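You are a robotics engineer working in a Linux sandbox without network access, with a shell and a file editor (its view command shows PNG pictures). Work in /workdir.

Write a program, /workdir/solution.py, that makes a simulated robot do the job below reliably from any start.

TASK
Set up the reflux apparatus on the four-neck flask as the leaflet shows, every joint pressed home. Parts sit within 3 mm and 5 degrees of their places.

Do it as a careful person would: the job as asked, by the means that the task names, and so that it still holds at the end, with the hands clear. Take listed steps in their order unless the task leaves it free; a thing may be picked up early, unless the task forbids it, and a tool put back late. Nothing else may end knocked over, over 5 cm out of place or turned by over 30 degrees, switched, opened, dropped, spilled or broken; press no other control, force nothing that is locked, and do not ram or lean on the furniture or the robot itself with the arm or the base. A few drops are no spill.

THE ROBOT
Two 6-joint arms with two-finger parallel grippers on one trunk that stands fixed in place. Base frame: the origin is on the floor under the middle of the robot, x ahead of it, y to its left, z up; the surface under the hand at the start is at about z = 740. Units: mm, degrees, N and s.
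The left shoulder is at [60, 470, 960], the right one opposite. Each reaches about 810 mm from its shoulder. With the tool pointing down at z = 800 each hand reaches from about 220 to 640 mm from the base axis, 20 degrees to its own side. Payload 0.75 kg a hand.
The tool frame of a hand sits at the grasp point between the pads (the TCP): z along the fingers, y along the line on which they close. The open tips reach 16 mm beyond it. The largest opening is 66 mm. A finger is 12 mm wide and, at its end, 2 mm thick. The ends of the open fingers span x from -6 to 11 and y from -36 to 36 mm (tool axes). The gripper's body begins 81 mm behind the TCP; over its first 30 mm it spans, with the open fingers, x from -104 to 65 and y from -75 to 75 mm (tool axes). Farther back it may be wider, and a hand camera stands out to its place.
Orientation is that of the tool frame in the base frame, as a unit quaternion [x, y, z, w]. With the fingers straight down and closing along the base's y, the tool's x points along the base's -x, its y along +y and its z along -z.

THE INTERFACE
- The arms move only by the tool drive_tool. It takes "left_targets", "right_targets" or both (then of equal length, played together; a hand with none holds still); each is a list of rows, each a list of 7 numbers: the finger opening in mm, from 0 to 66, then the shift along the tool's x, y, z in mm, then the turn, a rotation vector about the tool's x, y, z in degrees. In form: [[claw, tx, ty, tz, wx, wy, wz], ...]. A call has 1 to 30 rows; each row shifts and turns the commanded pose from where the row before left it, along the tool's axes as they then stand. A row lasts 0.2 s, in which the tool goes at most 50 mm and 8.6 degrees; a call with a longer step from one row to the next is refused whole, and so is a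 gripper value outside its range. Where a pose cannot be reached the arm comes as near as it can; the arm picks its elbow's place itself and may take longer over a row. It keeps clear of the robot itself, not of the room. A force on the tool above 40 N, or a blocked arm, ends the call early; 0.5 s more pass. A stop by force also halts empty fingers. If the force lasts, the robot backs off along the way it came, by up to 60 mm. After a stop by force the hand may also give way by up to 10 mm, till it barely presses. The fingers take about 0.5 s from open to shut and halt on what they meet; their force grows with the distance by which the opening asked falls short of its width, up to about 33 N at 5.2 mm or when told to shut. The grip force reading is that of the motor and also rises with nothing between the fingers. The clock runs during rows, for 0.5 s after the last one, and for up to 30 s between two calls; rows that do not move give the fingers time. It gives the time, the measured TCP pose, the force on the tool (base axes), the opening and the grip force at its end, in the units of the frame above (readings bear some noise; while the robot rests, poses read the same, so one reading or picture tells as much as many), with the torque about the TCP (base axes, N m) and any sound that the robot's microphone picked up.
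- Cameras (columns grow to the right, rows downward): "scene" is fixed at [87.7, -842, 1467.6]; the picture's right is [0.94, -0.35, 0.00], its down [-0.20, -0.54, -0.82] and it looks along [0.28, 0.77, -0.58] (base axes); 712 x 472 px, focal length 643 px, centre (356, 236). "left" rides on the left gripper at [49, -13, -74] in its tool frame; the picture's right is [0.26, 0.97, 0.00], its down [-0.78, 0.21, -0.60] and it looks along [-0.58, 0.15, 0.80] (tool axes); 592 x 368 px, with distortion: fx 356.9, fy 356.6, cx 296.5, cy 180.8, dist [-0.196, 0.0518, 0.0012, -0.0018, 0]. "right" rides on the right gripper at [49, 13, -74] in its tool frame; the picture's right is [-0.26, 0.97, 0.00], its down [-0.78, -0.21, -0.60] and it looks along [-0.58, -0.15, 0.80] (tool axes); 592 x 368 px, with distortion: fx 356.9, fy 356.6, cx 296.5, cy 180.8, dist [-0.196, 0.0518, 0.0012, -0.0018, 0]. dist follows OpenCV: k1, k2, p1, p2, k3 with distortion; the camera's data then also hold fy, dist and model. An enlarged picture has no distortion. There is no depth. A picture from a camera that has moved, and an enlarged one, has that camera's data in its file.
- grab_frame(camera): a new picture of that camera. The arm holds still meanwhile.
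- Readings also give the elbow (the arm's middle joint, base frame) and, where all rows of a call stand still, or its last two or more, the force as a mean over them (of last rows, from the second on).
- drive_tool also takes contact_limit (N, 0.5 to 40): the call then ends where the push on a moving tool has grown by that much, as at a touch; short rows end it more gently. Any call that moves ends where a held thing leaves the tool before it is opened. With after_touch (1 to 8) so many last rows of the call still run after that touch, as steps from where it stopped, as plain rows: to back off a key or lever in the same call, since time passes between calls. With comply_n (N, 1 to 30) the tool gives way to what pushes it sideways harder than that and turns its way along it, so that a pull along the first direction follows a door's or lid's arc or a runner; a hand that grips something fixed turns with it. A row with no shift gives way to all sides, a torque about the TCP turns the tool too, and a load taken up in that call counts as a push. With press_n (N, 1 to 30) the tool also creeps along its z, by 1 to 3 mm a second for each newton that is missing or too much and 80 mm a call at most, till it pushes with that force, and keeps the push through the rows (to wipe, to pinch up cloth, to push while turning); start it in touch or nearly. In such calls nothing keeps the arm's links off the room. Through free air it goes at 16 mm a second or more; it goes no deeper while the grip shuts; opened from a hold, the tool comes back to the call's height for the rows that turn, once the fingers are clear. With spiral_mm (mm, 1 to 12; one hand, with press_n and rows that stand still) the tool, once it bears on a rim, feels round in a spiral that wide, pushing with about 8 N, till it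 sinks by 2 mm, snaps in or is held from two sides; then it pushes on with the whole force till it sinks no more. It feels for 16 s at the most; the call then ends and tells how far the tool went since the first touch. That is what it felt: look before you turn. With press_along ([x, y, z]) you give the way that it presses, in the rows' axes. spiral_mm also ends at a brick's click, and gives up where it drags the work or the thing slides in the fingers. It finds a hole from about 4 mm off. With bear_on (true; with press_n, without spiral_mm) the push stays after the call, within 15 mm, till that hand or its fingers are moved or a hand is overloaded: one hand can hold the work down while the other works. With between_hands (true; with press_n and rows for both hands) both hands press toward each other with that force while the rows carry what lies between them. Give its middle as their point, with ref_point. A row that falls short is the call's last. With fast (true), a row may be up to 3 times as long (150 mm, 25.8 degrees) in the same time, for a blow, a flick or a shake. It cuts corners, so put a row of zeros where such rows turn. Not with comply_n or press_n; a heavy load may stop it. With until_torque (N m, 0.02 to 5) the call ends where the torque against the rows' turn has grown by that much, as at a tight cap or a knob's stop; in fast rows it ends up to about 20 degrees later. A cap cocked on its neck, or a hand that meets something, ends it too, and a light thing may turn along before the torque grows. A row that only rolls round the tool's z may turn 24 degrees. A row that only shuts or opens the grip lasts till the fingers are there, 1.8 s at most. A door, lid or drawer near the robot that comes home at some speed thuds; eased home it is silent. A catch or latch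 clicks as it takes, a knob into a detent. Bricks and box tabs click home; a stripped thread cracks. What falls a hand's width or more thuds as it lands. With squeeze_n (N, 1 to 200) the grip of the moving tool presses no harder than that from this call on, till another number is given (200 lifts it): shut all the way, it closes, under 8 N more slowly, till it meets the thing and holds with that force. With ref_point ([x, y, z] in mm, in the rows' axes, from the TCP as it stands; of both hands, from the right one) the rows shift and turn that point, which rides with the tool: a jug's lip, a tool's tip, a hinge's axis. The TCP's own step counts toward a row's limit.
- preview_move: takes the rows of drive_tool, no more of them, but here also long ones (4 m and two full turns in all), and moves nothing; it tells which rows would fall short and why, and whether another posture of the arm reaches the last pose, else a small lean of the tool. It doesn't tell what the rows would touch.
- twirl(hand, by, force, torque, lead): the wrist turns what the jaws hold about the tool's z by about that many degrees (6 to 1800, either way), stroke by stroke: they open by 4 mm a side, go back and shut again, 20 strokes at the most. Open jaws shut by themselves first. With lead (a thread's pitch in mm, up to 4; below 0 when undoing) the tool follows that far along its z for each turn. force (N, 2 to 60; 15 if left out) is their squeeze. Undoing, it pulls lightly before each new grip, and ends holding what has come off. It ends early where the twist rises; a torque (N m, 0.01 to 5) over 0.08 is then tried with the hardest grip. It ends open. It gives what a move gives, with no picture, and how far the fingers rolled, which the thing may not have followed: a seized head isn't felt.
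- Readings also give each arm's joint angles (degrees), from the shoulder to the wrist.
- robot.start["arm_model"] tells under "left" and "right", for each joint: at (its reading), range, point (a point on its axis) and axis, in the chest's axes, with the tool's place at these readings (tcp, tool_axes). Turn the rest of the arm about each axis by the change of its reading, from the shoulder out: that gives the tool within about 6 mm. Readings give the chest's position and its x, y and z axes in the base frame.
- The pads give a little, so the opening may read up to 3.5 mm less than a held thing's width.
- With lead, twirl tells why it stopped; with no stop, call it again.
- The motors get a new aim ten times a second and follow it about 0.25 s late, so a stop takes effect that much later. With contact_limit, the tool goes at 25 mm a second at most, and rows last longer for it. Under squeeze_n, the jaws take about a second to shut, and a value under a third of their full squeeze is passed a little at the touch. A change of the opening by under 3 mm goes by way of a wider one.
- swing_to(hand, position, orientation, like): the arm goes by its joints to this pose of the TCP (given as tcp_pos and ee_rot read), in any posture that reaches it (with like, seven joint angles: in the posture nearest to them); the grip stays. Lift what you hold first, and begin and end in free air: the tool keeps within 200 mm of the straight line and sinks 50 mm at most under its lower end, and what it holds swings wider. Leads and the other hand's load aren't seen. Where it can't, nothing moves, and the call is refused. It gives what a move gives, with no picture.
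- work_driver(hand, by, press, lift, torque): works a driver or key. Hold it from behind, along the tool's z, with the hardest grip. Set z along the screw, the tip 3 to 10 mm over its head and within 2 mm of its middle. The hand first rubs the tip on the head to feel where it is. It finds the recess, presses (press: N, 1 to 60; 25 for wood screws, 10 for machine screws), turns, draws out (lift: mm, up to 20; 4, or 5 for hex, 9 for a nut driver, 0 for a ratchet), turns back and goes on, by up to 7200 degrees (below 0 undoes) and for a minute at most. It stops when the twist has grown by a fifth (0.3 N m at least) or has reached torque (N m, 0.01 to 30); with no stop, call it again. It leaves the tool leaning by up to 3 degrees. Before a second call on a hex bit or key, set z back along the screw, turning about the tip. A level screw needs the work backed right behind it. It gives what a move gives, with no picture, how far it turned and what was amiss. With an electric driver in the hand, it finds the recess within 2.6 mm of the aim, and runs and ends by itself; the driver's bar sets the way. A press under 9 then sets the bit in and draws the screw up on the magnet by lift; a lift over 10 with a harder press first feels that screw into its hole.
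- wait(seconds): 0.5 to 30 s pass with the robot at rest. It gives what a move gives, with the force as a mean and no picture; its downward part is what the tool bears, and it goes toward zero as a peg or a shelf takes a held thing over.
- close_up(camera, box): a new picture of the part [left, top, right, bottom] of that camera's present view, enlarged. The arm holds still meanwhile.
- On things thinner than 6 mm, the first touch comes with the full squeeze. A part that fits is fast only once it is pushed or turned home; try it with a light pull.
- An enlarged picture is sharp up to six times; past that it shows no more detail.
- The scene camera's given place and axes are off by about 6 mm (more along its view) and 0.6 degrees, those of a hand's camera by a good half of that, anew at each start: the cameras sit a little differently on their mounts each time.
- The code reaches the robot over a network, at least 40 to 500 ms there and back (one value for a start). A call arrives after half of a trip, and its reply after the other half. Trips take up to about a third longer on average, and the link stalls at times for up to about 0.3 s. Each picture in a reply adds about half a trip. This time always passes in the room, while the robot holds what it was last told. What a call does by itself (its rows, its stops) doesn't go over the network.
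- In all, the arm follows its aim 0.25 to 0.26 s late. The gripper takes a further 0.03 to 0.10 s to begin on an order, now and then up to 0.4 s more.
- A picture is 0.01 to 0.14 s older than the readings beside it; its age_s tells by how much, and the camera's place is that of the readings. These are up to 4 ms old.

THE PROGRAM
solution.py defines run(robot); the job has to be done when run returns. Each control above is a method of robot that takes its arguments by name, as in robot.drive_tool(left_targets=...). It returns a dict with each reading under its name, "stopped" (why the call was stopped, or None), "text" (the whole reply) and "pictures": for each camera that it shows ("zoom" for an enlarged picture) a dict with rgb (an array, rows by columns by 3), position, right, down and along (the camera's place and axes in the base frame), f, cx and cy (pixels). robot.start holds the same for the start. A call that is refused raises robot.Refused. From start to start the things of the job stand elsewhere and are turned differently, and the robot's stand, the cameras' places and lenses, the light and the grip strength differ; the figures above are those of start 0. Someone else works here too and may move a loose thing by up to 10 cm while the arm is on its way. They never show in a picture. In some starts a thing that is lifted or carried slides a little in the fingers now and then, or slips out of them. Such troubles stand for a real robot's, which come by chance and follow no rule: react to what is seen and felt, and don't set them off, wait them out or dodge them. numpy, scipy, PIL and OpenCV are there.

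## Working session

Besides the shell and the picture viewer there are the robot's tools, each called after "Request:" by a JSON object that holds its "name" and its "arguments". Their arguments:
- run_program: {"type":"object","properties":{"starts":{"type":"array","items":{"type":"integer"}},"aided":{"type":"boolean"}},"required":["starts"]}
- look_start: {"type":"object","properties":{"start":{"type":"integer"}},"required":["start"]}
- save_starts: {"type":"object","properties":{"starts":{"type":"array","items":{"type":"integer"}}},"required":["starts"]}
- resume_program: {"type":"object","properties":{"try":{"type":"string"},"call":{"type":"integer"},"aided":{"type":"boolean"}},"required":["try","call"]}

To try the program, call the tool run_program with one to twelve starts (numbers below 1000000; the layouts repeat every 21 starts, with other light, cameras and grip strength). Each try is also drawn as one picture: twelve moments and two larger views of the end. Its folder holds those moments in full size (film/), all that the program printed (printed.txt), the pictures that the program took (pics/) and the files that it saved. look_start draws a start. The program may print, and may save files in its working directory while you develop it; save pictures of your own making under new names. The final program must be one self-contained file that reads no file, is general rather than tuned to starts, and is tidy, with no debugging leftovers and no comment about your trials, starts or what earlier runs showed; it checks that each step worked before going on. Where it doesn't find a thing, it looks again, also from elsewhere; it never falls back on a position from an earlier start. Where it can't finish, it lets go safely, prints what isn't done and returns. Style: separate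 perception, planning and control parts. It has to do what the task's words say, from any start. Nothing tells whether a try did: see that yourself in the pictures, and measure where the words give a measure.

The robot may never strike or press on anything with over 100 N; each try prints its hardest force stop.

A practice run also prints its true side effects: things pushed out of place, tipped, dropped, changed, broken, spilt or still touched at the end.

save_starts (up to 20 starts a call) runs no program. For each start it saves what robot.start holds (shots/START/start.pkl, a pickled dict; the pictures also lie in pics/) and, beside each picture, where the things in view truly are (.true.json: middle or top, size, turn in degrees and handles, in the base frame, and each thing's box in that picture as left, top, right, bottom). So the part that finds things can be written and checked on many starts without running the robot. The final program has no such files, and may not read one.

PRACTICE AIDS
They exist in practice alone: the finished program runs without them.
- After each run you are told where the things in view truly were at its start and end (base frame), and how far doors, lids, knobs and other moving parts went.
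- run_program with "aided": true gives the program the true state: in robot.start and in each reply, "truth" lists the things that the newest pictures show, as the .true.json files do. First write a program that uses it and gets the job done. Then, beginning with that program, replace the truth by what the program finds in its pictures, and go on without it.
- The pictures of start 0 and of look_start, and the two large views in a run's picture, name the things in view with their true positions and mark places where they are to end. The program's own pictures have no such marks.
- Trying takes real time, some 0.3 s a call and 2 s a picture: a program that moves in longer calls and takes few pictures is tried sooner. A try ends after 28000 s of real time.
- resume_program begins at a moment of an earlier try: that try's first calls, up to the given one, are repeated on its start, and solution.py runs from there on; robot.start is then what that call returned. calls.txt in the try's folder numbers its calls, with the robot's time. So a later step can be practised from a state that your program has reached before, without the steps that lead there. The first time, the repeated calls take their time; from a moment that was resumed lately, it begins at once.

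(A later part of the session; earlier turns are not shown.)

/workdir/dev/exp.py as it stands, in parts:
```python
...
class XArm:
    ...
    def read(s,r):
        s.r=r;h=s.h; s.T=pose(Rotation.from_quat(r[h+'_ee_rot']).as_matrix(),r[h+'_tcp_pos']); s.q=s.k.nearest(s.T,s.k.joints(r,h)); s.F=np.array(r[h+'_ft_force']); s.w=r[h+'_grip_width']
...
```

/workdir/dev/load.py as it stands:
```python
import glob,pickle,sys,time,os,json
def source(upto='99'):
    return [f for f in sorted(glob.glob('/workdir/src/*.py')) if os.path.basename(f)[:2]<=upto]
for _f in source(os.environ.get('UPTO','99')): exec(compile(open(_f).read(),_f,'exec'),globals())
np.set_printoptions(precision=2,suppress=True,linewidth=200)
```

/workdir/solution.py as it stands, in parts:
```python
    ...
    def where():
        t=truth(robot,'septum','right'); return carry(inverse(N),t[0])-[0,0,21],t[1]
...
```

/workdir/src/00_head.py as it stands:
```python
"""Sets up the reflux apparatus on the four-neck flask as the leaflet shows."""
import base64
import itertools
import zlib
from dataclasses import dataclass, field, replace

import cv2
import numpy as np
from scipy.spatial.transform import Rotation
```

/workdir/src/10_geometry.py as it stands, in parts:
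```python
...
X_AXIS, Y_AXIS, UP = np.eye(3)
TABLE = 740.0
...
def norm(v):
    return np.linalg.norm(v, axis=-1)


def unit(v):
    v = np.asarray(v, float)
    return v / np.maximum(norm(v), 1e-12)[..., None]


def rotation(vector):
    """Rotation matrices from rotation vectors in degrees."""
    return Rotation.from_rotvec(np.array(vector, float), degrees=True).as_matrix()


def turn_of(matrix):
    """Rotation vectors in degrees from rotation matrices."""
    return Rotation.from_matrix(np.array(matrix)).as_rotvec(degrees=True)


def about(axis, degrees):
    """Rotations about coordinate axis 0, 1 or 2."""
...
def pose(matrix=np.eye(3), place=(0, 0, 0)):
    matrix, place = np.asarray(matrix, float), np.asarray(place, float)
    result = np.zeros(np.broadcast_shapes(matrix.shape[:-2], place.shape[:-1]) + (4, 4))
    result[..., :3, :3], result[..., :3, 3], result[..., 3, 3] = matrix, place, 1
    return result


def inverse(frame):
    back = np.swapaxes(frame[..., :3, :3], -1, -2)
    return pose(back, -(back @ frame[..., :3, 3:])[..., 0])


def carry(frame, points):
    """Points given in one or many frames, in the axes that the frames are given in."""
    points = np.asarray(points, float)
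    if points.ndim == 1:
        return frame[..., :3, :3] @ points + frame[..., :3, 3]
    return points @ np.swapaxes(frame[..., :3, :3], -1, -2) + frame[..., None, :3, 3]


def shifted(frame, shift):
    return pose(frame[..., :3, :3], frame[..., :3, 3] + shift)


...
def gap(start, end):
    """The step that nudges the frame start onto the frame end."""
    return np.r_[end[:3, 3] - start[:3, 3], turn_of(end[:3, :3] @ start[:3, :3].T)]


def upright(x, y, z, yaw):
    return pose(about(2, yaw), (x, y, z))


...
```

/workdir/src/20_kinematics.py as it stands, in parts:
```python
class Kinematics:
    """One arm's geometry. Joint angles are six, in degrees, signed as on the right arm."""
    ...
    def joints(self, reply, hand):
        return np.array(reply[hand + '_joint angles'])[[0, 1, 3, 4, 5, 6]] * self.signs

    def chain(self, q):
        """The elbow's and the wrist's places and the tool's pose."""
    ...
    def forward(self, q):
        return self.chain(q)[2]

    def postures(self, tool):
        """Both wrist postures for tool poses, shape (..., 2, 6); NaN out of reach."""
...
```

```bash
cd /workdir; cat >> src/10_geometry.py <<'E'


def lifted(frame, distance):
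    """The frame shifted along its own z."""
    return shifted(frame, frame[..., :3, 2] * np.asarray(distance, float)[..., None])


def combinations(*choices):
    """Every combination of the choices, as one array for each."""
    return [grid.ravel() for grid in np.meshgrid(*choices, indexing='ij')]


class Solids:
    """Boxes, cones and balls. A size is: half x, y and z, taper, padding; y < 0 makes it round."""

    def __init__(self, frames=(), sizes=()):
        self.frames = np.reshape(frames, (-1, 4, 4))
        self.sizes = np.reshape(sizes, (-1, 5))

    @classmethod
    def balls(cls, centres, radii):
        return cls(pose(place=centres), np.c_[np.zeros((len(radii), 4)), radii])

    def __add__(self, other):
        return Solids(np.r_[self.frames, other.frames], np.r_[self.sizes, other.sizes])

    def at(self, frame):
        return Solids(frame @ self.frames, self.sizes)

    def distance(self, points, radii=0.0, far=50.0):
        """From balls to the nearest solid: negative inside, and far at the most."""
        flat = np.reshape(points, (-1, 3)).astype('f4')
        radii = np.broadcast_to(radii, np.shape(points)[:-1]).ravel().astype('f4')
        result = np.full(len(flat), far, 'f4')
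        for frame, (x, y, z, taper, pad) in zip(self.frames.astype('f4'), self.sizes.astype('f4')):
            reach = np.abs(frame[:3, :3]) @ (x + 3, x + 3 if y < 0 else y, z) + pad + far + radii
            near = np.nonzero(np.abs(flat[:, 0] - frame[0, 3]) < reach[0])[0]
        return result.reshape(np.shape(points)[:-1])
E
python3 - <<'E'
s=open('/workdir/src/10_geometry.py').read()
a=s.index("        result = np.full(len(flat), far")
s=s[:a]+'''        result = np.full(len(flat), far, 'f4')
        turns, centres = self.frames[:, :3, :3].astype('f4'), self.frames[:, :3, 3].astype('f4')
        sizes = self.sizes.astype('f4')
        bounds = norm(np.maximum(sizes[:, :3], 0)) + sizes[:, 4] + np.float32(far + 2)
        for first in range(0, len(flat), 4000):
            some, pads = flat[first:first + 4000], radii[first:first + 4000]
            apart = (some ** 2).sum(1)[:, None] + (centres ** 2).sum(1) - 2 * some @ centres.T
            i, j = np.nonzero(apart < (bounds + pads[:, None]) ** 2)
            x, y, z = np.einsum('nk,nkl->ln', some[i] - centres[j], turns[j])
            wide, deep, high, taper, pad = sizes[j].T
            over = np.where(deep < 0, np.hypot(x, y) - taper * z, np.abs(x)) - wide
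            over = np.array([over, np.where(deep < 0, -far, np.abs(y) - deep), np.abs(z) - high])
            outside = np.sqrt((np.maximum(over, 0) ** 2).sum(0))
            np.minimum.at(result, first + i, outside + np.minimum(over.max(0), 0) - pad - pads[i])
        return result.reshape(np.shape(points)[:-1])
'''
open('/workdir/src/10_geometry.py','w').write(s)
E
cat > src/15_shapes.py <<'E'
# --------------------------------------------------------------------------
# The things of the job: their sizes, and what the leaflet asks
# --------------------------------------------------------------------------
class Shape:
    """A rigid thing's solids, its visible edges and the marks by which it is recognised."""

    SPACING = 2.5

    def __init__(self, name):
        self.name = name
        self.solids = Solids()
        self.creases = np.zeros((0, 6))     # point, direction
        self.flanks = np.zeros((0, 9))      # point on the axis, axis, radius, taper, side
        self.balls = np.zeros((0, 4))       # centre, radius
        self.marks, self.sockets, self.grips = [], {}, []
        self.length, self.depth, self.middle = 0.0, 0.0, 0.0

    def _steps(self, length):
        count = int(np.clip(length / self.SPACING, 3, 40))
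        return (np.arange(count) + 0.5) / count

    def ring(self, z, radius, frame=pose()):
        turns = about(2, 360 * self._steps(6 * radius))
        points = carry(frame, radius * turns[..., 0] + z * UP)
        self.creases = np.r_[self.creases, np.c_[points, turns[..., 1] @ frame[:3, :3].T]]
        return self

    def line(self, start, end):
        points = start + (end - start) * (0.05 + 0.9 * self._steps(norm(end - start))[:, None])
        self.creases = np.r_[self.creases, np.c_[points, np.broadcast_to(unit(end - start), points.shape)]]
        return self

    def tube(self, low, high, radius, top_radius=None, rims='', flanks=True, frame=pose()):
        """A cylinder or cone along the frame's z; rims names its sharp ends, 'l'ow or 'h'igh."""
        top_radius = top_radius or radius
        taper, mean = (top_radius - radius) / (high - low), (radius + top_radius) / 2
        self.solids += Solids(lifted(frame, (low + high) / 2), (mean, -1, (high - low) / 2, taper, 0))
        inset = min(0.5 * mean, (high - low) / 2)
        for z in np.linspace(low + inset, high - inset, int((high - low) / max(mean, 6)) + 1):
            self.balls = np.r_[self.balls, [[*carry(frame, z * UP), radius + taper * (z - low)]]]
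        for rise, side in itertools.product((high - low) * self._steps(high - low), (1, -1) * flanks):
            flank = [*carry(frame, (low + rise) * UP), *frame[:3, 2], radius + taper * rise, taper, side]
            self.flanks = np.r_[self.flanks, [flank]]
        for end in rims:
            self.ring(*((low, radius) if end == 'l' else (high, top_radius)), frame)
        return self

    def block(self, low, high, edges='all', frame=pose()):
        """A box; edges is 'all', 'top' or 'none'."""
        low, high = np.array(low, float), np.array(high, float)
        self.solids += Solids(frame @ pose(place=(low + high) / 2), (*(high - low) / 2, 0, 0))
        corners = np.array(list(itertools.product(*zip(low, high))))
        self.balls = np.r_[self.balls, np.c_[carry(frame, corners), np.ones(8)]]
        for a, b in itertools.combinations(corners, 2):
            if (a != b).sum() == 1 and (edges == 'all' or edges == 'top' and a[2] == b[2] == high[2]):
                self.line(carry(frame, a), carry(frame, b))
        return self

    def mark(self, label, *points):
        """Marks at the given points, or at the given heights on the axis."""
        for point in points:
            self.marks.append((f'{self.name} {label}', np.array(point if np.ndim(point) else point * UP, float)))
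        return self

    def socket(self, name, mouth, large=False):
        """A ground socket whose mouth is the frame's origin, opening along its z."""
        self.sockets[name] = mouth
        length, low, high, rim = (18, 16.3, 17.8, 18.2) if large else (22, 10.9, 11.9, 13)
        self.tube(-length, -2.5, low, high, frame=mouth)
        return self.tube(-2.5, 0, rim, rims='lh', flanks=False, frame=mouth)

    def outline(self, eye):
        """Points on the edges that an eye at this place would see, and the edges' directions."""
        centre, axis = self.flanks[:, :3], self.flanks[:, 3:6]
        radius, taper, side = self.flanks[:, 6:].T[..., None]
        height = ((eye - centre) * axis).sum(1, keepdims=True)
        across = eye - centre - height * axis
        cosine = (radius + taper * height) / np.maximum(norm(across), 1e-6)[:, None]
        seen = np.abs(cosine[:, 0]) < 0.9
        out = unit(across) * cosine + side * np.cross(axis, unit(across)) * np.sqrt(np.abs(1 - cosine ** 2))
        return (np.r_[self.creases[:, :3], (centre + radius * out)[seen]],
                np.r_[self.creases[:, 3:], unit(axis + taper * out)[seen]])


def part(name, length, depth, middle, grips):
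    """A part: the origin is its tip and z its axis. A grip is a stretch: low, high, radius."""
    shape = Shape(name)
    shape.length, shape.depth, shape.middle, shape.grips = length, depth, middle, grips
    return shape.mark('tip', 0).mark('top', length)


def build_parts():
    sideways = pose(about(0, -90))
    cone = (0, 26, 8.7)
    septum = part('septum', 42, 26, 25, [(28, 42, 12.6), cone]).mark('neck', 27)
    septum.tube(0, 28, 7.8, 9.7, 'l').tube(28, 41, 12.6, rims='lh')

    stopper = part('stopper', 44, 26, 26, [(29, 44, 12.6), cone]).mark('neck', 27)
    stopper.tube(0, 26.5, 7.8, 9.6, 'lh').tube(26.5, 28.7, 11.1, rims='l', flanks=False)
    stopper.tube(28.7, 43.5, 12.9, rims='lh')

    adapter = part('adapter', 58, 26, 32, [(41, 58, 12), cone]).mark('neck', 27)
    adapter.tube(0, 26.5, 7.8, 9.6, 'l').tube(26.5, 40.8, 11.1, rims='l').tube(40.8, 58, 12, rims='lh')
    adapter.ring(58, 5.7).sockets['top'] = pose(place=58 * UP)

    drier = part('drying tube', 86, 26, 50, [(44, 77, 13.5), cone]).mark('neck', 27).mark('beads', 60)
    drier.tube(0, 26.5, 7.8, 9.6, 'lh').tube(26.5, 44.4, 9, flanks=False).tube(44.4, 76.9, 13.5)
    drier.tube(76.9, 85, 11.9, 9.9, 'h', flanks=False)

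    funnel = part('funnel', 181, 26, 95, [(84, 145, 16), (159, 178, 11.4), cone]).mark('neck', 27)
    funnel.mark('cock', 48.2).mark('handle', (0, 20, 48.2)).mark('foot', 82).mark('shoulder', 145)
    funnel.tube(0, 26.5, 7.8, 9.6, 'lh').tube(26.5, 58, 5, flanks=False).tube(58, 82, 5, 16).tube(82, 145, 16)
    funnel.tube(145, 159, 16, 10, flanks=False).socket('top', pose(place=181 * UP))
    funnel.tube(-13.9, 13.9, 6.3, rims='lh', frame=shifted(sideways, 48.2 * UP))
    funnel.block((-11.5, 17, 45.7), (11.5, 22.5, 50.7))

    condenser = part('condenser', 189, 32, 95, [(54, 152, 17), (167, 186, 11.4), (0, 32, 13.6)])
    condenser.mark('neck', 33).mark('foot', 66.8).mark('shoulder', 142.6)
    condenser.mark('barb', (0, 33, 66.8), (0, 33, 142.6))
    condenser.tube(0, 32.2, 12.5, 14.7, 'lh').tube(32.2, 52, 14, flanks=False).tube(52, 152, 16.9, rims='h')
    condenser.tube(152, 167, 16, 10, flanks=False).socket('top', pose(place=189 * UP))
    for height in (66.8, 142.6):
        condenser.tube(18, 36.8, 3.5, rims='h', frame=shifted(sideways, height * UP))

    thermometer = part('thermometer', 207, 138, 110, [(153, 206, 3.5), (60, 137, 3.5)])
    thermometer.mark('stem', 80).mark('collar', 145).tube(0, 8, 3.5, flanks=False).tube(8, 138, 3.5)
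    thermometer.tube(138, 152, 6.3, rims='lh').tube(152, 206.4, 3.5, rims='h')
    return {shape.name: shape for shape in (adapter, septum, condenser, funnel, drier, stopper, thermometer)}


def build_stand():
    """The flask on its stand: the origin lies on the table under the flask, x points to the rod."""
    stand, rod = Shape('stand'), pose(place=(85.1, 0, 0))
    stand.block((-61.4, -69.6, 0), (108.7, 69.6, 12), 'top').tube(12, 55.5, 53, rims='h')
    stand.solids += Solids.balls([(0, 0, 65), (85.1, -22, 129)], [41.6, 11])
    stand.tube(12, 235.4, 5.9, rims='h', frame=rod).block((-12.2, -12.2, 117.1), (12.2, 12.2, 140.5), frame=rod)
    stand.tube(20, 73, 4.5, frame=pose(about(1, 90), 128.8 * UP)).tube(124.2, 133.5, 19.4, rims='lh')
    stand.tube(100, 141, 16, flanks=False).socket('centre', pose(place=159 * UP), large=True)
    for name, bearing in (('left', 90), ('front', 180), ('right', 270)):
        mouth = pose(about(2, bearing)) @ pose(about(1, 28), (49.1, 0, 145)) @ pose(about(2, -bearing))
        stand.socket(name, mouth).tube(-50, -22, 10, flanks=False, frame=mouth).mark('side', mouth[:3, 3])
    stand.mark('mouth', 159).mark('clamp', 129).mark('liquid', 65).mark('rod', (85.1, 0, 235.4))
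    return stand.mark('boss', (85.1, 0, 129)).mark('corner', *itertools.product((-61.4, 108.7), (-69.6, 69.6), [12]))


def build_furniture():
    def cup(shape, label, y, top, radius, rim):
        place = pose(place=(0, y, 0))
        shape.tube(16, top - 2, radius, frame=place).tube(top - 2, top, rim, rims='h', flanks=False, frame=place)
        shape.ring(top, radius - 1.8, place).mark(label, (0, y, top))

    holder, rack = Shape('holder'), Shape('rack')
    for shape in (holder, rack):
        shape.block((-45, -115, 0), (45, 115, 16), 'top')
    for y in (-84, -28, 28, 84):
        cup(rack, 'outer cup' if abs(y) > 50 else 'inner cup', y, 39, 11.2, 13.1)
    cup(holder, 'small cup', -75, 39, 11.2, 13.1)
    cup(holder, 'large cup', 75, 44.7, 16.2, 18.1)
    holder.tube(16, 85, 7.3, rims='h').mark('tube', 85)

    leaflet = Shape('leaflet').block((0, -210, 0), (8, 210, 299), 'none', pose(about(1, 27.5), (-96, 0, 0)))
    leaflet.block((-80, -210, 0), (97, 210, 6), 'none').block((42, -210, 0), (97, 210, 265), 'none')
    for label, y in (('left', 210), ('right', -210)):
        leaflet.mark(label + ' foot', (-96, y, 0)).mark(label + ' head', (42, y, 265))
    return {shape.name: shape for shape in (build_stand(), holder, rack, leaflet)}


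PARTS, FURNITURE = build_parts(), build_furniture()
SHAPES = {**PARTS, **FURNITURE}

# The leaflet's steps: each part with the thing and the socket that take it.
STEPS = [{'adapter': ('stand', 'right'), 'septum': ('stand', 'front')},
         {'condenser': ('stand', 'centre'), 'funnel': ('stand', 'left')},
         {'drying tube': ('condenser', 'top'), 'stopper': ('funnel', 'top'), 'thermometer': ('adapter', 'top')}]
SEATS = {name: seat for step in STEPS for name, seat in step.items()}
# Turns in the socket that point the hose barbs to the rod and the stopcock to the front.
FACINGS = {'condenser': -90.0, 'funnel': 90.0}
E
cat > src/22_body.py <<'E'
def hand_balls(hand, opening):
    """Balls that cover a gripper, in its tool frame: centre, radius, extra margin."""
    finger = [(14, 4.2, 1.2, 2), (9, 5, 2, 2.8), (3, 6, 3, 3.8), (-5, 7, 4.5, 5), (-16, 8, 7, 7),
              (-29, 9.5, 10, 9), (-44, 12, 13, 11), (-60, 11, 14, 11)]
    balls = [(x * spread, side * (opening / 2 + out), z, radius, min(3, max(0, -z / 15)))
             for z, spread, out, radius in finger for side in (1, -1) for x in ((-1, 0, 1) if z > 5 else (-1, 1))]
    balls += [(x, y, -83, 18, 6) for x in (-7, 7) for y in np.linspace(-62, 62, 6)]
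    balls += [(32, 0, -85, 14, 5), (52, 13 if hand == 'right' else -13, -82, 17, 5), (-48, 0, -115, 20, 6),
              (-75, 0, -111, 29, 7), (-98, 0, -111, 29, 7)]
    return np.array(balls + [(-5, 0, z, 35, 7) for z in (-118, -145, -172)], float)


def link_balls(kinematics, q):
    """The tool's pose, and balls that cover the forearm and the upper arm: centres and radius."""
    elbow, wrist, tool = kinematics.chain(q)
    share = np.linspace(0, 1, 8)[:-1, None]
    fore = wrist[..., None, :] + share * (elbow - wrist)[..., None, :]
    upper = elbow[..., None, :] + share * (kinematics.shoulder - elbow)[..., None, :]
    return tool, np.concatenate([fore, upper], -2), 40.0


def arm_solids(kinematics, hand, q, opening, margin=1.0):
    """An arm as it stands in the way of something else."""
    tool, links, radius = link_balls(kinematics, q)
    balls = hand_balls(hand, opening)
    column = Solids(pose(place=kinematics.shoulder - 90 * UP), (85, -1, 135, 0, 0))
    return column + Solids.balls(np.r_[carry(tool, balls[:, :3]), links],
                                 np.r_[balls[:, 3] + margin * balls[:, 4], np.full(len(links), radius + margin * 12)])
E
cat > src/40_space.py <<'E'
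# --------------------------------------------------------------------------
# Planning
# --------------------------------------------------------------------------
class Space:
    """How far one arm, with its opening and its load, stays from everything else."""

    FAR = 40.0
    LEAST_ROOM = 6.0
    SINGULAR = 12.0
    NEAREST_LOAD = 235.0

    def __init__(self, kinematics, hand, obstacles, opening, load=None):
        self.kinematics, self.obstacles = kinematics, obstacles
        balls = hand_balls(hand, opening)
        self.bulky = balls[balls[:, 2] < -70][:-3]
        self.load = np.zeros((0, 4)) if load is None else load
        self.centres = np.r_[balls[:, :3], self.load[:, :3]]
        self.radii = np.r_[balls[:, 3] + balls[:, 4], self.load[:, 3]]

    def _free(self, centres, radii):
        table = np.maximum(centres[..., 2] - radii - TABLE, -1e3)
        return np.minimum(self.obstacles.distance(centres, radii, self.FAR), table).min(-1)

    def hand_clearance(self, tool):
        return self._free(carry(tool, self.centres), self.radii)

    def arm_clearance(self, q):
        """Of the links from the room, and of the hand from its own arm; negative past a joint's end."""
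        room = self.kinematics.room(q)
        tool, links, radius = link_balls(self.kinematics, np.nan_to_num(q))
        own = np.r_[self.bulky[:, :4], self.load]
        apart = norm(carry(tool, own[:, :3])[..., None, :] - links[..., None, 1:, :]) - own[:, 3:] - radius
        behind = carry(tool, self.centres[[0, -1]])[..., 0].min(-1) - 110
        free = np.minimum.reduce([self._free(links, radius + 12), 5 * apart.min((-1, -2)), behind])
        return np.where(room > self.LEAST_ROOM, free, -50.0)

    def clearance(self, q):
        return np.minimum(self.arm_clearance(q), self.hand_clearance(self.kinematics.forward(np.nan_to_num(q))))

    def steady(self, q):
        """Whether postures keep away from a stretched wrist, where small moves need large turns."""
        return np.abs(np.nan_to_num(q[..., 4])) > self.SINGULAR + 4

    def route(self, start, goal, rng, tries=400):
        """Corner postures of a clear path, or None."""
        return Router(self, start, goal).search(rng, tries)


class Router:
    """Grows two trees of postures toward each other, then cuts the path short."""

    REACH = np.array([7.0, 7.0, 6.0, 3.0, 3.5, 1.5])    # mm of travel for each degree
    WIDE = 28.0

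    def __init__(self, space, start, goal):
        self.space, self.ends = space, np.array([start, goal])
        self.slack = np.maximum(space.clearance(self.ends), -15) - 1
        self.places = self._landmarks(self.ends)

    def _landmarks(self, q):
        return carry(self.space.kinematics.forward(q), [(0, 0, 0), (-90, 0, -110), (0, 70, -80)])

    def _length(self, step):
        return norm(step * self.REACH)

    def _clear_share(self, a, b):
        """The share of the way from a to b that keeps its distance, which grows away from the ends."""
        count = int(self._length(b - a) / 14) + 1
        q = a + (b - a) * np.arange(1, count + 1)[:, None] / count
        away = norm(self._landmarks(q)[:, None] - self.places).max(-1)
        fine = self.space.clearance(q) >= np.minimum((self.slack + 0.2 * away).min(1), self.WIDE)
        if abs(b[3] - a[3]) > 0.4 * abs(b[4] - a[4]):
            fine &= np.abs(q[:, 4]) > min(self.space.SINGULAR, np.abs(self.ends[:, 4]).min() - 1)
        if len(self.space.load):
            loads = carry(self.space.kinematics.forward(np.r_[self.ends, q]), self.space.load[:, :3].mean(0))
            fine &= loads[2:, 0] > min(self.space.NEAREST_LOAD + 40, loads[:2, 0].min() - 10)
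        return 1.0 if fine.all() else max(0, fine.argmin() - 1) / count

    def _sample(self, rng):
        share = rng.random()
        spread = rng.choice([0.25, 0.6, 1.2]) * np.array([25, 25, 25, 40, 40, 50])
        return self.ends[0] + share * (self.ends[1] - self.ends[0]) + spread * rng.normal(size=6) - [0, 8, 4, 0, 0, 0]

    def _grow(self, tree, target):
        nearest = min(tree, key=lambda path: self._length(path[-1] - target))
        share = self._clear_share(nearest[-1], target)
        if share > 0:
            tree.append(nearest + [nearest[-1] + share * (target - nearest[-1])])
        return share

    def search(self, rng, tries):
        if self._clear_share(*self.ends) == 1:
            return list(self.ends)
        trees = [[[self.ends[0]]], [[self.ends[1]]]]
        for turn in range(tries):
            first, second = trees[turn % 2], trees[1 - turn % 2]
            if self._grow(first, self._sample(rng)) > 0 and self._grow(second, first[-1][-1]) == 1:
                return self._shorten(trees[0][-1] + trees[1][-1][-2::-1], rng)
        return None

    def _shorten(self, path, rng):
        for _ in range(30):
            if len(path) < 3:
                break
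            i, j = sorted(rng.choice(len(path) - 1, 2, replace=False))
            a, b = (path[k] + share * (path[k + 1] - path[k]) for k, share in zip((i, j), rng.random(2)))
            if self._clear_share(a, b) == 1:
                path = path[:i + 1] + [a, b] + path[j + 1:]
        k = 1
        while k < len(path) - 1:
            if self._clear_share(path[k - 1], path[k + 1]) == 1:
                del path[k]
            else:
                k += 1
        return path
E
cat > src/60_arm.py <<'E'
# --------------------------------------------------------------------------
# Control
# --------------------------------------------------------------------------
class Setback(Exception):
    """A step did not come out as it was meant to."""


class Arm:
    """Drives one arm, making up for the sag and the friction of its soft joints."""

    SAG = np.array([0, 0.16, 0.15, 0.5, 0.35, 0.5])             # degrees for each N m of weight
    FRICTION = np.array([0.33, 0.25, 0.47, 0.12, 0.04, 0.12])   # degrees
    LOADED_FRICTION = np.array([0, 0.055, 0, 0, 0, 0])          # degrees for each N m
    STIFFNESS = np.array([1.3, 3.1, 3.3, 0.7, 1.05, 0.37])      # N m for each degree
    WIDEST = 66.0

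    def __init__(self, robot, hand):
        self.robot, self.hand = robot, hand
        self.kinematics = Kinematics(robot.start, hand)
        self.offset = np.zeros(6)       # true joint angles less their readings
        self.side = np.zeros(6)         # the way that each joint moved last
        self.claw = self.WIDEST
        self.sounds = []
        self._read(robot.start)
        self.aim = self.reading + self._lead(self.reading)

    def _read(self, reply):
        hand = self.hand
        tool = pose(Rotation.from_quat(reply[hand + '_ee_rot']).as_matrix(), reply[hand + '_tcp_pos'])
        coarse = self.kinematics.joints(reply, hand)
        fine = self.kinematics.nearest(tool, coarse)
        self.reading = fine if np.abs(fine - coarse).max() < 0.6 else coarse
        self.force, self.width = np.array(reply[hand + '_ft_force']), reply[hand + '_grip_width']
        self.stopped, self.text = reply.get('stopped'), reply.get('text', '')
        for line in self.text.splitlines():
            if line.startswith('heard:'):
                self.sounds += re.findall('[a-z]+', line[6:])

    @property
    def q(self):
        return self.reading + self.offset

    @property
    def tool(self):
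        return self.kinematics.forward(self.q)

    def _lead(self, q):
        """How far the command has to lie ahead of joints that move the way they last did."""
        loads = self.kinematics.loads(q)
        return -self.SAG * loads + (self.FRICTION + self.LOADED_FRICTION * np.abs(loads)) * self.side

    def _rows(self, aims):
        """Rows from the present command through the aims, rounded as the robot rounds them."""
        rows, last, commanded = [], self.aim, self.kinematics.forward(self.aim)
        for aim in aims:
            step = gap(self.kinematics.forward(last), self.kinematics.forward(aim))
            count = int(max(norm(step[:3]) / 47, norm(step[3:]) / 8.2)) + 1
            for share in np.arange(1, count + 1) / count:
                move = inverse(commanded) @ self.kinematics.forward(last + share * (aim - last))
                shift, turn = move[:3, 3].round(1), turn_of(move[:3, :3]).round(2)
                commanded = commanded @ pose(rotation(turn), shift)
                rows.append([float(value) for value in (self.claw, *shift, *turn)])
            last = aim
        return rows

    def _send(self, aims, **options):
        rows = self._rows(aims)
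        for first in range(0, len(rows), 30):
            self._read(self.robot.drive_tool(**{self.hand + '_targets': rows[first:first + 30]}, **options))
            if self.stopped:
                self.aim, self.side = self.reading.copy(), np.zeros(6)
                return
        self.aim = aims[-1]

    def _aims(self, path):
        aims = []
        for q, step in zip(path, np.diff(np.r_[[self.q], path], axis=0)):
            self.side = np.where(np.abs(step) > 0.01, np.sign(step), self.side)
            aims.append(q - self.offset + self._lead(q))
        return aims

    def follow(self, path):
        """Goes through free air by way of these postures, one for each row."""
        travel = np.abs(path[-1] - self.q).max()
        self._send(self._aims(path))
        if self.stopped:
            raise Setback(f'the {self.hand} arm was stopped: {self.stopped}')
        miss = self.q - path[-1]
        self.aim = self.aim + miss * min(1.0, 0.5 + travel / 10)
        if np.abs(miss).max() > 6:
            raise Setback(f'the {self.hand} arm did not get where it was sent')

    def travel(self, corners, speed=1.0):
        """Goes along straight lines between postures, easing into and out of each call."""
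        fine = [self.q]
        for a, b in zip([self.q, *corners], corners):
            count = int(np.abs(b - a).max()) + 1
            fine += list(a + (b - a) * np.arange(1, count + 1)[:, None] / count)
        fine = np.array(fine)
        tools = self.kinematics.forward(fine)
        turns = norm(turn_of(tools[1:, :3, :3] @ np.swapaxes(tools[:-1, :3, :3], 1, 2)))
        times = np.maximum.reduce([norm(np.diff(tools[:, :3, 3], axis=0)) / 36, turns / 7,
                                   np.abs(np.diff(fine, axis=0)).max(1) / 8]) / speed
        clock = np.r_[0, np.cumsum(times + 1e-6)]
        legs = np.linspace(0, clock[-1], int(clock[-1] / 22) + 2)
        for begin, end in zip(legs, legs[1:]):
            count = int(end - begin) + 4
            pace = np.minimum(np.minimum(np.arange(count) + 1, count - np.arange(count)) / 4, 1)
            moments = begin + (end - begin) * np.cumsum(pace) / pace.sum()
            self.follow(np.stack([np.interp(moments, clock, angles) for angles in fine.T], 1))

    def grip(self, opening, rows=3, **options):
        self.claw = float(np.clip(opening, 0, self.WIDEST))
        self._send([self.aim] * rows, **options)
E
sed -i 's/^import itertools/import itertools\nimport re/' src/00_head.py
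python3 - <<'E'
import sys; sys.path.insert(0,'/workdir/dev')
from load import *
print(len({l for s in SHAPES.values() for l,p in s.marks}),{k:(len(s.solids.sizes),len(s.balls),len(s.creases),len(s.flanks)) for k,s in SHAPES.items()})
st=pickle.load(open('/workdir/shots/0/start.pkl','rb')); k=Kinematics(st,'right'); kl=Kinematics(st,'left')
obs=SHAPES['stand'].solids.at(upright(400,-150,740,0))+SHAPES['leaflet'].solids.at(upright(637,-281,740,0))+SHAPES['condenser'].solids.at(upright(316,131,740,0))+arm_solids(kl,'left',kl.joints(st,'left'),66)
sp=Space(k,'right',obs,66); q=k.joints(st,'right'); print(sp.clearance(q[None]),sp.clearance(q))
rng=np.random.default_rng(0); Q=q+rng.normal(size=(2000,6))*30; t=time.time(); c=sp.clearance(Q); print(time.time()-t,(c>5).mean())
G=Q[(c>5)&(c<20)&sp.steady(Q)]
for a,b in zip(G[:10],G[10:]):
    t=time.time(); r=sp.route(a,b,rng); print(r and len(r),round(time.time()-t,2),end='; ')
E
```

```text
46 {'adapter': (3, 8, 113, 42), 'septum': (2, 6, 78, 32), 'condenser': (8, 24, 183, 146), 'funnel': (9, 35, 193, 124), 'drying tube': (4, 10, 64, 46), 'stopper': (3, 7, 127, 30), 'thermometer': (4, 37, 38, 132), 'stand': (20, 88, 668, 216), 'holder': (6, 24, 296, 90), 'rack': (9, 20, 364, 64), 'leaflet': (3, 24, 0, 0)}
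[40.] 40.0
0.2577695846557617 0.412
4 0.25; 4 0.13; 2 0.0; 4 0.07; 3 0.1; 4 0.09; 2 0.0; 3 0.11; 3 0.13; 4 0.11; 
```

```bash
cd /workdir; df -h . | tail -1; cat > dev/rec.py <<'E'
import pickle,cv2,numpy as np,time
class Recorder:
    """dev only: passes calls through and logs pictures with readings and truth"""
    def __init__(s,robot):
        s.robot=robot; s.start=robot.start; s.Refused=robot.Refused; s.last={k:v for k,v in robot.start.items() if k not in('pictures',)}; s.pics=[]; s.note={}; s.truth=list(robot.start.get('truth') or []); s.calls=0; s.f=open('pics.pkl','wb')
        pickle.dump({k:v for k,v in robot.start.items() if k!='pictures'},s.f); s.wide={}
        for cam,p in robot.start['pictures'].items(): s.keep(cam,None,p,robot.start.get('truth'))
    def keep(s,cam,box,p,truth):
        d={k:v for k,v in p.items() if k!='rgb'}
        d.update(cam=cam,box=box,truth=truth,call=s.calls,note=pickle.loads(pickle.dumps(s.note() if callable(s.note) else s.note)),read={k:v for k,v in s.last.items() if k.startswith(('left','right','time'))},size=p['rgb'].shape[1::-1],
          jpg=cv2.imencode('.jpg',p['rgb'][...,::-1],[cv2.IMWRITE_JPEG_QUALITY,96,cv2.IMWRITE_JPEG_SAMPLING_FACTOR,cv2.IMWRITE_JPEG_SAMPLING_FACTOR_444])[1])
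        pickle.dump(d,s.f); s.f.flush()
    def __getattr__(s,name):
        def call(**kw):
            s.calls+=1; r=getattr(s.robot,name)(**kw)
            if 'left_tcp_pos' in r: s.last=r
            for k,p in (r.get('pictures') or {}).items(): s.keep(kw.get('camera',k),kw.get('box'),p,r.get('truth'))
            if r.get('pictures'): s.truth=r.get('truth') or []
            return r
        return call
def read(path):
    out=[]
    with open(path,'rb') as f:
        try:
            while True: out.append(pickle.load(f))
        except (EOFError,pickle.UnpicklingError): pass
    return out[0],out[1:]
def rgb(p): return cv2.imdecode(p['jpg'],1)[...,::-1].copy()
E
cat > dev/survey.py <<'E'
from load import *
from rec import Recorder
NAMES={'red septum':'septum','thermometer adapter':'adapter','dropping funnel':'funnel','bulb condenser':'condenser','yellow thermometer':'thermometer','green stopper':'stopper','drying tube':'drying tube'}
def camT(p): return pose(Rotation.from_matrix(np.column_stack([p['right'],p['down'],p['along']])).as_matrix(),p['position'])
def run(robot,N=64):
    R=Recorder(robot); arms={h:Arm(R,h) for h in HANDS}; rng=np.random.default_rng(int(abs(R.start['left_tcp_pos'][1]*10)))
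    mount={h:inverse(arms[h].tool)@camT(R.start['pictures'][h]) for h in HANDS}; things={}; orange=[]; wide=dict(R.start['pictures'])
    def note():
        for t in R.truth:
            k=t['name'] if t['name'] in NAMES else (t['name'],round(t['size'][2]),round(t['centre'][1]/200) if t['name']=='leaflet' else 0); things[k]=t
    def shot(cam,box=None):
        r=R.grab_frame(camera=cam) if box is None else R.close_up(camera=cam,box=[float(b) for b in box]); note(); p=r['pictures'][cam if box is None else 'zoom']
        if box is None: wide[cam]=p
        H=cv2.cvtColor(p['rgb'],cv2.COLOR_RGB2HSV); m=((H[...,0]>12)&(H[...,0]<23)&(H[...,1]>100)&(H[...,2]>90)).astype('u1'); n,_,st,ce=cv2.connectedComponentsWithStats(m); T=camT(p)
        for s,c in zip(st[1:],ce[1:]):
            d=T[:3,:3]@[(c[0]-p['cx'])/p['f'],(c[1]-p['cy'])/p['f'],1]; z=(812-T[2,3])/d[2]; X=T[:3,3]+z*d
            if z>0 and 1500<s[4]*(z/p['f'])**2<6000 and 300<X[0]<600 and abs(X[1])<350: orange.append(X)
    def space(h,high):
        o=HANDS[h=='left']; S=arm_solids(arms[o].kinematics,o,arms[o].q,66,2)+Solids(pose(place=(760,0,1000)),(45,2000,1000,0,0))
        if high: S+=Solids(pose(place=(500,0,740)),(300,2000,250,0,0))+Solids(pose(place=(700,0,740)),(120,2000,270,0,0))
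        else:
            S+=Solids(pose(place=(*np.median(orange,0)[:2],740))@pose(place=(20,0,0)),(105,-1,240,0,0))+Solids(pose(place=(500,-850,740)),(300,300,200,0,0))+Solids(pose(place=(500,850,740)),(300,250,200,0,0))
            for t in things.values():
                if t['name']=='leaflet': S+=SHAPES['leaflet'].solids.at(upright(*t['centre'][:2],740,t['yaw']+90))
                elif t['tilt']>3: S+=Solids(pose(place=t['centre']),(t['size'][2]/2,-1,t['foot_top_z'][1]-t['centre'][2],0,0))
                else: S+=Solids(upright(*t['centre'],t['yaw']),(*np.array(t['size'])/2,0,0))
        S.sizes[:,4]+=12
        return Space(arms[h].kinematics,h,S,66)
    def view(h,target,near,far,high):
        sp=space(h,high); n=300; a=arms[h]
        C=about(2,rng.uniform(-180,180,n))@about(1,90+rng.uniform(8,80,n))@about(2,np.where(rng.random(n)<.7,rng.normal(-90,30,n),rng.uniform(-180,180,n)))
        d=np.exp(rng.uniform(np.log(near),np.log(far)))*rng.uniform(.9,1.3,n); ray=unit(np.c_[rng.normal(0,.12,n),rng.normal(-.12,.12,n),np.ones(n)])
        q=a.kinematics.postures(pose(C,target-d[:,None]*np.einsum('nij,nj->ni',C,ray))@inverse(mount[h])).reshape(-1,6)
        q=q[(a.kinematics.room(q)>10)&sp.steady(q)]
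        if not len(q): return False
        q=q[(sp.clearance(q)>18)&(a.kinematics.forward(q)[:,2,3]>800)]
        for g in q[np.argsort(norm((q-a.q)*[2,2,2,1,1,.6])+rng.uniform(0,200,len(q)))][:2]:
            r=sp.route(a.q,g,rng,120)
            if r:
                a.claw=float(rng.choice([66,66,66,66,50,32,25,8]))
                try: a.travel(r[1:])
                except Setback as e: print(e,a.q-g,g,'|',[l for l in a.text.split('\n') if not l.startswith(('left_','right_','chest','time'))]); a.aim=a.reading.copy()
                return True
        return False
    def zoom(cam,target,lo,hi):
        p=wide[cam]; T=camT(p) if cam=='scene' else arms[cam].tool@mount[cam]; Y=carry(inverse(T),target); u=Y[:2]/Y[2]*p['f']+[p['cx'],p['cy']]; W=np.array(p['rgb'].shape[1::-1])
        z=np.clip(np.exp(rng.uniform(np.log(lo),np.log(hi)))*Y[2]/p['f'],1.4,6); half=W/z/2
        if Y[2]<0 or (u<0).any() or (u>W).any(): return
        u=np.clip(u+rng.normal(size=2)*half*.25,half,W-half); shot(cam,np.r_[u-half,u+half])
    def pick():
        x=rng.random(); P=[t for k,t in things.items() if k in NAMES]; O=[t for k,t in things.items() if k not in NAMES and abs(t['centre'][1])<600]
        if x<.25 and orange: return np.r_[np.median(orange,0)[:2],880]
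        L=P if x<.88 else O; w=np.array([3. if t['tilt']>3 else 1 for t in L]); t=L[rng.choice(len(L),p=w/w.sum())]; return np.array(t['centre'])+[0,0,rng.uniform(-.3,.3)*t['size'][2]*(t['tilt']<3)]
    R.truth=R.start['truth']; note(); R.grab_frame(camera='scene')
    for h,x,y in (('left',400,600),('right',400,-600),('left',450,350),('right',450,-300),('left',450,100),('right',450,-100),('left',560,150),('right',560,-150),('left',330,50),('right',330,-50)):
        if view(h,np.array([x,y,760.]),380,480,True): shot(h)
    shot('scene'); print(np.median(orange,0),len(orange),len(things))
    for i in range(N):
        t=pick(); H=list(HANDS) if rng.random()<.5+t[1]/700 else list(HANDS[::-1])
        for h in H:
            if view(h,t,130,430,False):
                shot(h)
                if rng.random()<.35: zoom(h,t,1.3,3.2)
                break
        if rng.random()<.2: zoom('scene',pick(),.8,2.5)
    shot('scene'); pickle.dump(np.median(orange,0),open('stand.pkl','wb'))
E
cat > solution.py <<'E'
import sys
sys.path.insert(0,'/workdir/dev')
from survey import run
E
```

```text
/dev/vda        252G  2.5G   79G   4% /
```

Request:
{"name": "run_program", "arguments": {"starts": [1008,1009], "aided": true}}

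```text
start 1008: the program ran to its end; ended at 304 s after 189 calls; force stops 0; side effects: none; picture: runs/018_start1008/film.png
truly, at the start (base frame, mm): red septum middle [283.0, -95.0, 761.0], turned -60.0 degrees; thermometer adapter middle [430.0, -278.0, 769.0], turned -40.0 degrees; dropping funnel middle [452.0, 132.0, 830.0], turned -7.0 degrees; bulb condenser middle [316.0, 131.0, 834.0], turned 168.0 degrees; yellow thermometer middle [359.0, 70.0, 861.0], turned -89.0 degrees; green stopper middle [324.0, -160.0, 762.0], turned -53.0 degrees; drying tube middle [501.0, -217.0, 795.0], turned -82.0 degrees; glassware holder middle [359.0, 70.0, 782.0], turned -89.0 degrees; glassware holder middle [380.0, -350.0, 759.0], turned -90.0 degrees; scrap tray middle [315.0, 295.0, 754.0], turned -90.0 degrees; leaflet middle [637.0, -281.0, 873.0], turned -91.0 degrees; clogged cartridge middle [470.0, 280.0, 770.0], turned -90.0 degrees
truly, at the end (base frame, mm): red septum middle [283.0, -95.0, 761.0], turned -60.0 degrees; thermometer adapter middle [430.0, -278.0, 769.0], turned -40.0 degrees; dropping funnel middle [452.0, 132.0, 830.0], turned -7.0 degrees; bulb condenser middle [316.0, 131.0, 834.0], turned 168.0 degrees; yellow thermometer middle [359.0, 70.0, 861.0], turned -89.0 degrees; green stopper middle [324.0, -160.0, 762.0], turned -53.0 degrees; drying tube middle [501.0, -217.0, 795.0], turned -82.0 degrees; glassware holder middle [380.0, -350.0, 759.0], turned -90.0 degrees; leaflet middle [637.0, -281.0, 873.0], turned -91.0 degrees; glassware holder middle [359.0, 70.0, 782.0], turned -89.0 degrees; clogged cartridge middle [470.0, 280.0, 770.0], turned -90.0 degrees; scrap tray middle [315.0, 295.0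, 754.0], turned -90.0 degrees; filter hood middle [450.0, 390.0, 784.0], turned -90.0 degrees
[ 401.85 -145.44  812.  ] 4 16

start 1009: the program ran to its end; ended at 290 s after 184 calls; force stops 0; side effects: none; picture: runs/018_start1009/film.png
truly, at the start (base frame, mm): red septum middle [292.0, -115.0, 761.0], turned 5.0 degrees; thermometer adapter middle [272.0, -14.0, 769.0], turned -37.0 degrees; dropping funnel middle [440.0, 72.0, 830.0], turned -136.0 degrees; bulb condenser middle [394.0, 177.0, 834.0], turned 174.0 degrees; yellow thermometer middle [477.0, 128.0, 861.0], turned -82.0 degrees; green stopper middle [489.0, -15.0, 774.0], turned 7.0 degrees; drying tube middle [433.0, -296.0, 783.0], turned 10.0 degrees; glassware holder middle [377.0, -237.0, 759.0], turned -94.0 degrees; glassware holder middle [477.0, 128.0, 782.0], turned -82.0 degrees; leaflet middle [626.0, -170.0, 873.0], turned -91.0 degrees
truly, at the end (base frame, mm): red septum middle [292.0, -115.0, 761.0], turned 5.0 degrees; thermometer adapter middle [272.0, -14.0, 769.0], turned -37.0 degrees; dropping funnel middle [440.0, 72.0, 830.0], turned -136.0 degrees; bulb condenser middle [394.0, 177.0, 834.0], turned 174.0 degrees; yellow thermometer middle [477.0, 128.0, 861.0], turned -82.0 degrees; green stopper middle [489.0, -15.0, 774.0], turned 7.0 degrees; drying tube middle [433.0, -296.0, 783.0], turned 10.0 degrees; glassware holder middle [477.0, 128.0, 782.0], turned -82.0 degrees; leaflet middle [626.0, -170.0, 873.0], turned -91.0 degrees; glassware holder middle [377.0, -237.0, 759.0], turned -94.0 degrees; scrap tray middle [315.0, 395.0, 754.0], turned -90.0 degrees; clogged cartridge middle [470.0, 380.0, 770.0], turned -90.0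 degrees
[396.99 -72.24 812.  ] 6 18
the left arm did not get where it was sent [ 1.45 -4.3   2.91 -0.14 -2.61 -6.31] [ -83.49   44.65   96.23 -106.87  -69.24  140.07] | ["left hand out of reach, approached as far as the arm can: row 21 (row 21: the arm would meet the robot's body; short by 12.0 mm and 4.0 degrees)", "left joints allow a turn about the tool's z of: [10.0, -160.0]"]
the left arm did not get where it was sent [  0.07  14.41   3.61  27.08 -27.58 162.78] [ -82.11   24.21   96.39 -135.42  -42.7   -33.9 ] | ["left hand out of reach, approached as far as the arm can: row 3 (row 3: the arm would meet the robot's body; short by 5.0 mm and 4.0 degrees)", "left joints allow a turn about the tool's z of: [0.0, -140.0]"]
```

```bash
cd /workdir; du -sh runs/018*
```

```text
48M	runs/018_start1008
47M	runs/018_start1009
```

```bash
cd /workdir; python3 - <<'E'
import sys; sys.path.insert(0,'/workdir/dev')
from load import *
import rec
st,P=rec.read('runs/018_start1009/pics.pkl'); print(len(P),st['chest position'],st['chest axes'],{k:v for k,v in P[10].items() if k not in('jpg','truth','read')})
k=Kinematics(st,'left')
q=np.array([-83.49,44.65,96.23,-106.87,-69.24,140.07])+[1.45,-4.3,2.91,-0.14,-2.61,-6.31]; e,w,T=k.chain(q); print(e,w,T[:3,3]); B=carry(T,hand_balls('left',66)[:,:3]); print(B.min(0),B.max(0))
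last=[p for p in P if abs(k.joints(p['read'],'left')-q).max()<1]
for p in last[:1]: print(p['read']['right_tcp_pos'],p['read']['right_elbow'])
cv2.imwrite('tmp/m.png',np.vstack([np.hstack([cv2.resize(rec.rgb(p)[...,::-1],(355,221)) for p in P[i:i+15:3]]) for i in (15,30,45,60)]))
E
ls -la --time-style=full-iso runs/018*/stand.pkl runs/018*/solution.py
```

```text
109 [0.1, -0.2, 960.2] [[1.0, 0.0, 0.0], [0.0, 1.0, 0.0], [0.0, 0.0, 1.0]] {'position': array([ 282.3,  290.3, 1192.8]), 'right': array([ 0.44,  0.88, -0.19]), 'down': array([ 0.79, -0.28,  0.54]), 'along': array([ 0.42, -0.39, -0.82]), 'f': 356.9, 'cx': 296.5, 'cy': 180.8, 'fy': 356.6, 'dist': array([-0.2 ,  0.05,  0.  , -0.  ,  0.  ]), 'model': 'radial', 'age_s': 0.023, 'cam': 'left', 'box': None, 'call': 15, 'note': {}, 'size': (592, 368)}
[  93.32  232.19 1149.95] [120.31  39.2  921.87] [299.82  66.12 838.49]
[145.97 -45.82 801.53] [327.18 105.86 929.55]
[257.9, -90.7, 1174.5] [64.7, -444.4, 1264.9]
-rw-r--r-- 1 agent agent  68 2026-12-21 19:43:35.015310449 +0000 runs/018_start1008/solution.py
-rw-r--r-- 1 agent agent 172 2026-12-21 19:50:13.137186665 +0000 runs/018_start1008/stand.pkl
-rw-r--r-- 1 agent agent  68 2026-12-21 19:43:33.589163245 +0000 runs/018_start1009/solution.py
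-rw-r--r-- 1 agent agent 172 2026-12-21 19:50:01.875204337 +0000 runs/018_start1009/stand.pkl
```

View /workdir/tmp/m.png

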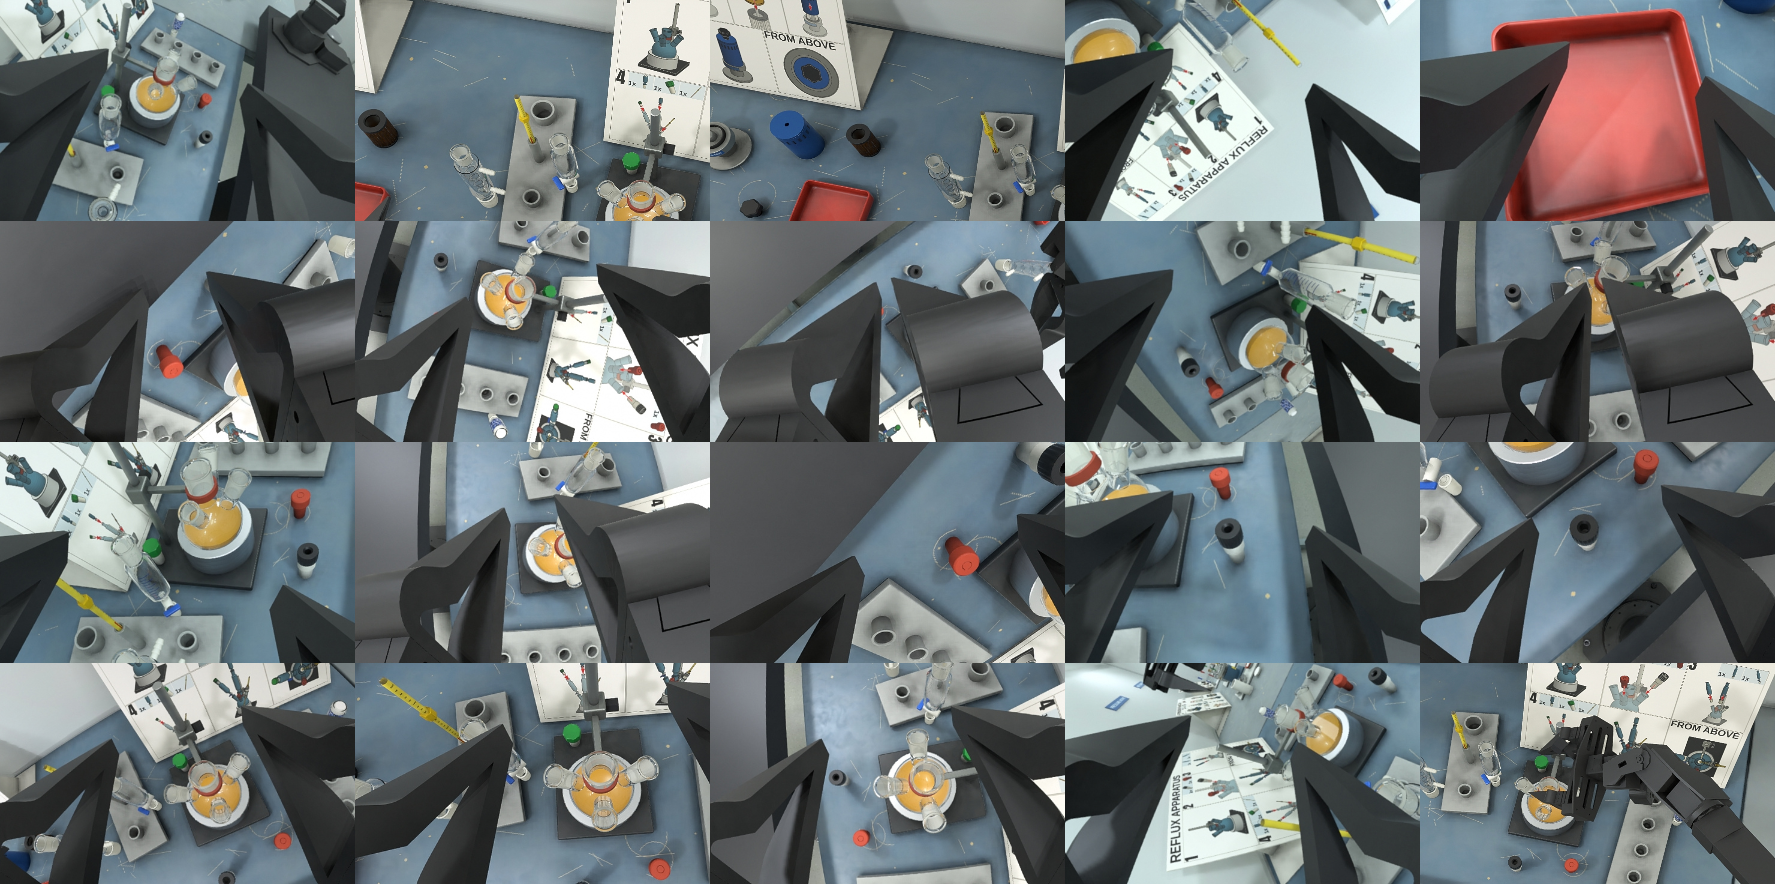

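```bash
cd /workdir; python3 - <<'E'
s=open('src/22_body.py').read()
s=s.replace("def hand_balls(","PLATFORM = Solids(pose(place=(-130, 0, TABLE)), (300, 700, 98, 0, 0))\n\n\ndef hand_balls(",1)
open('src/22_body.py','w').write(s)
s=open('dev/survey.py').read()
s=s.replace("66,2)+Solids(pose(place=(760","66,2)+PLATFORM+Solids(pose(place=(760").replace("[66,66,66,66,50,32,25,8]","[66,66,66,66,66,66,66,50,32,25]")
open('dev/survey.py','w').write(s)
E
```

```text
(no output)
```

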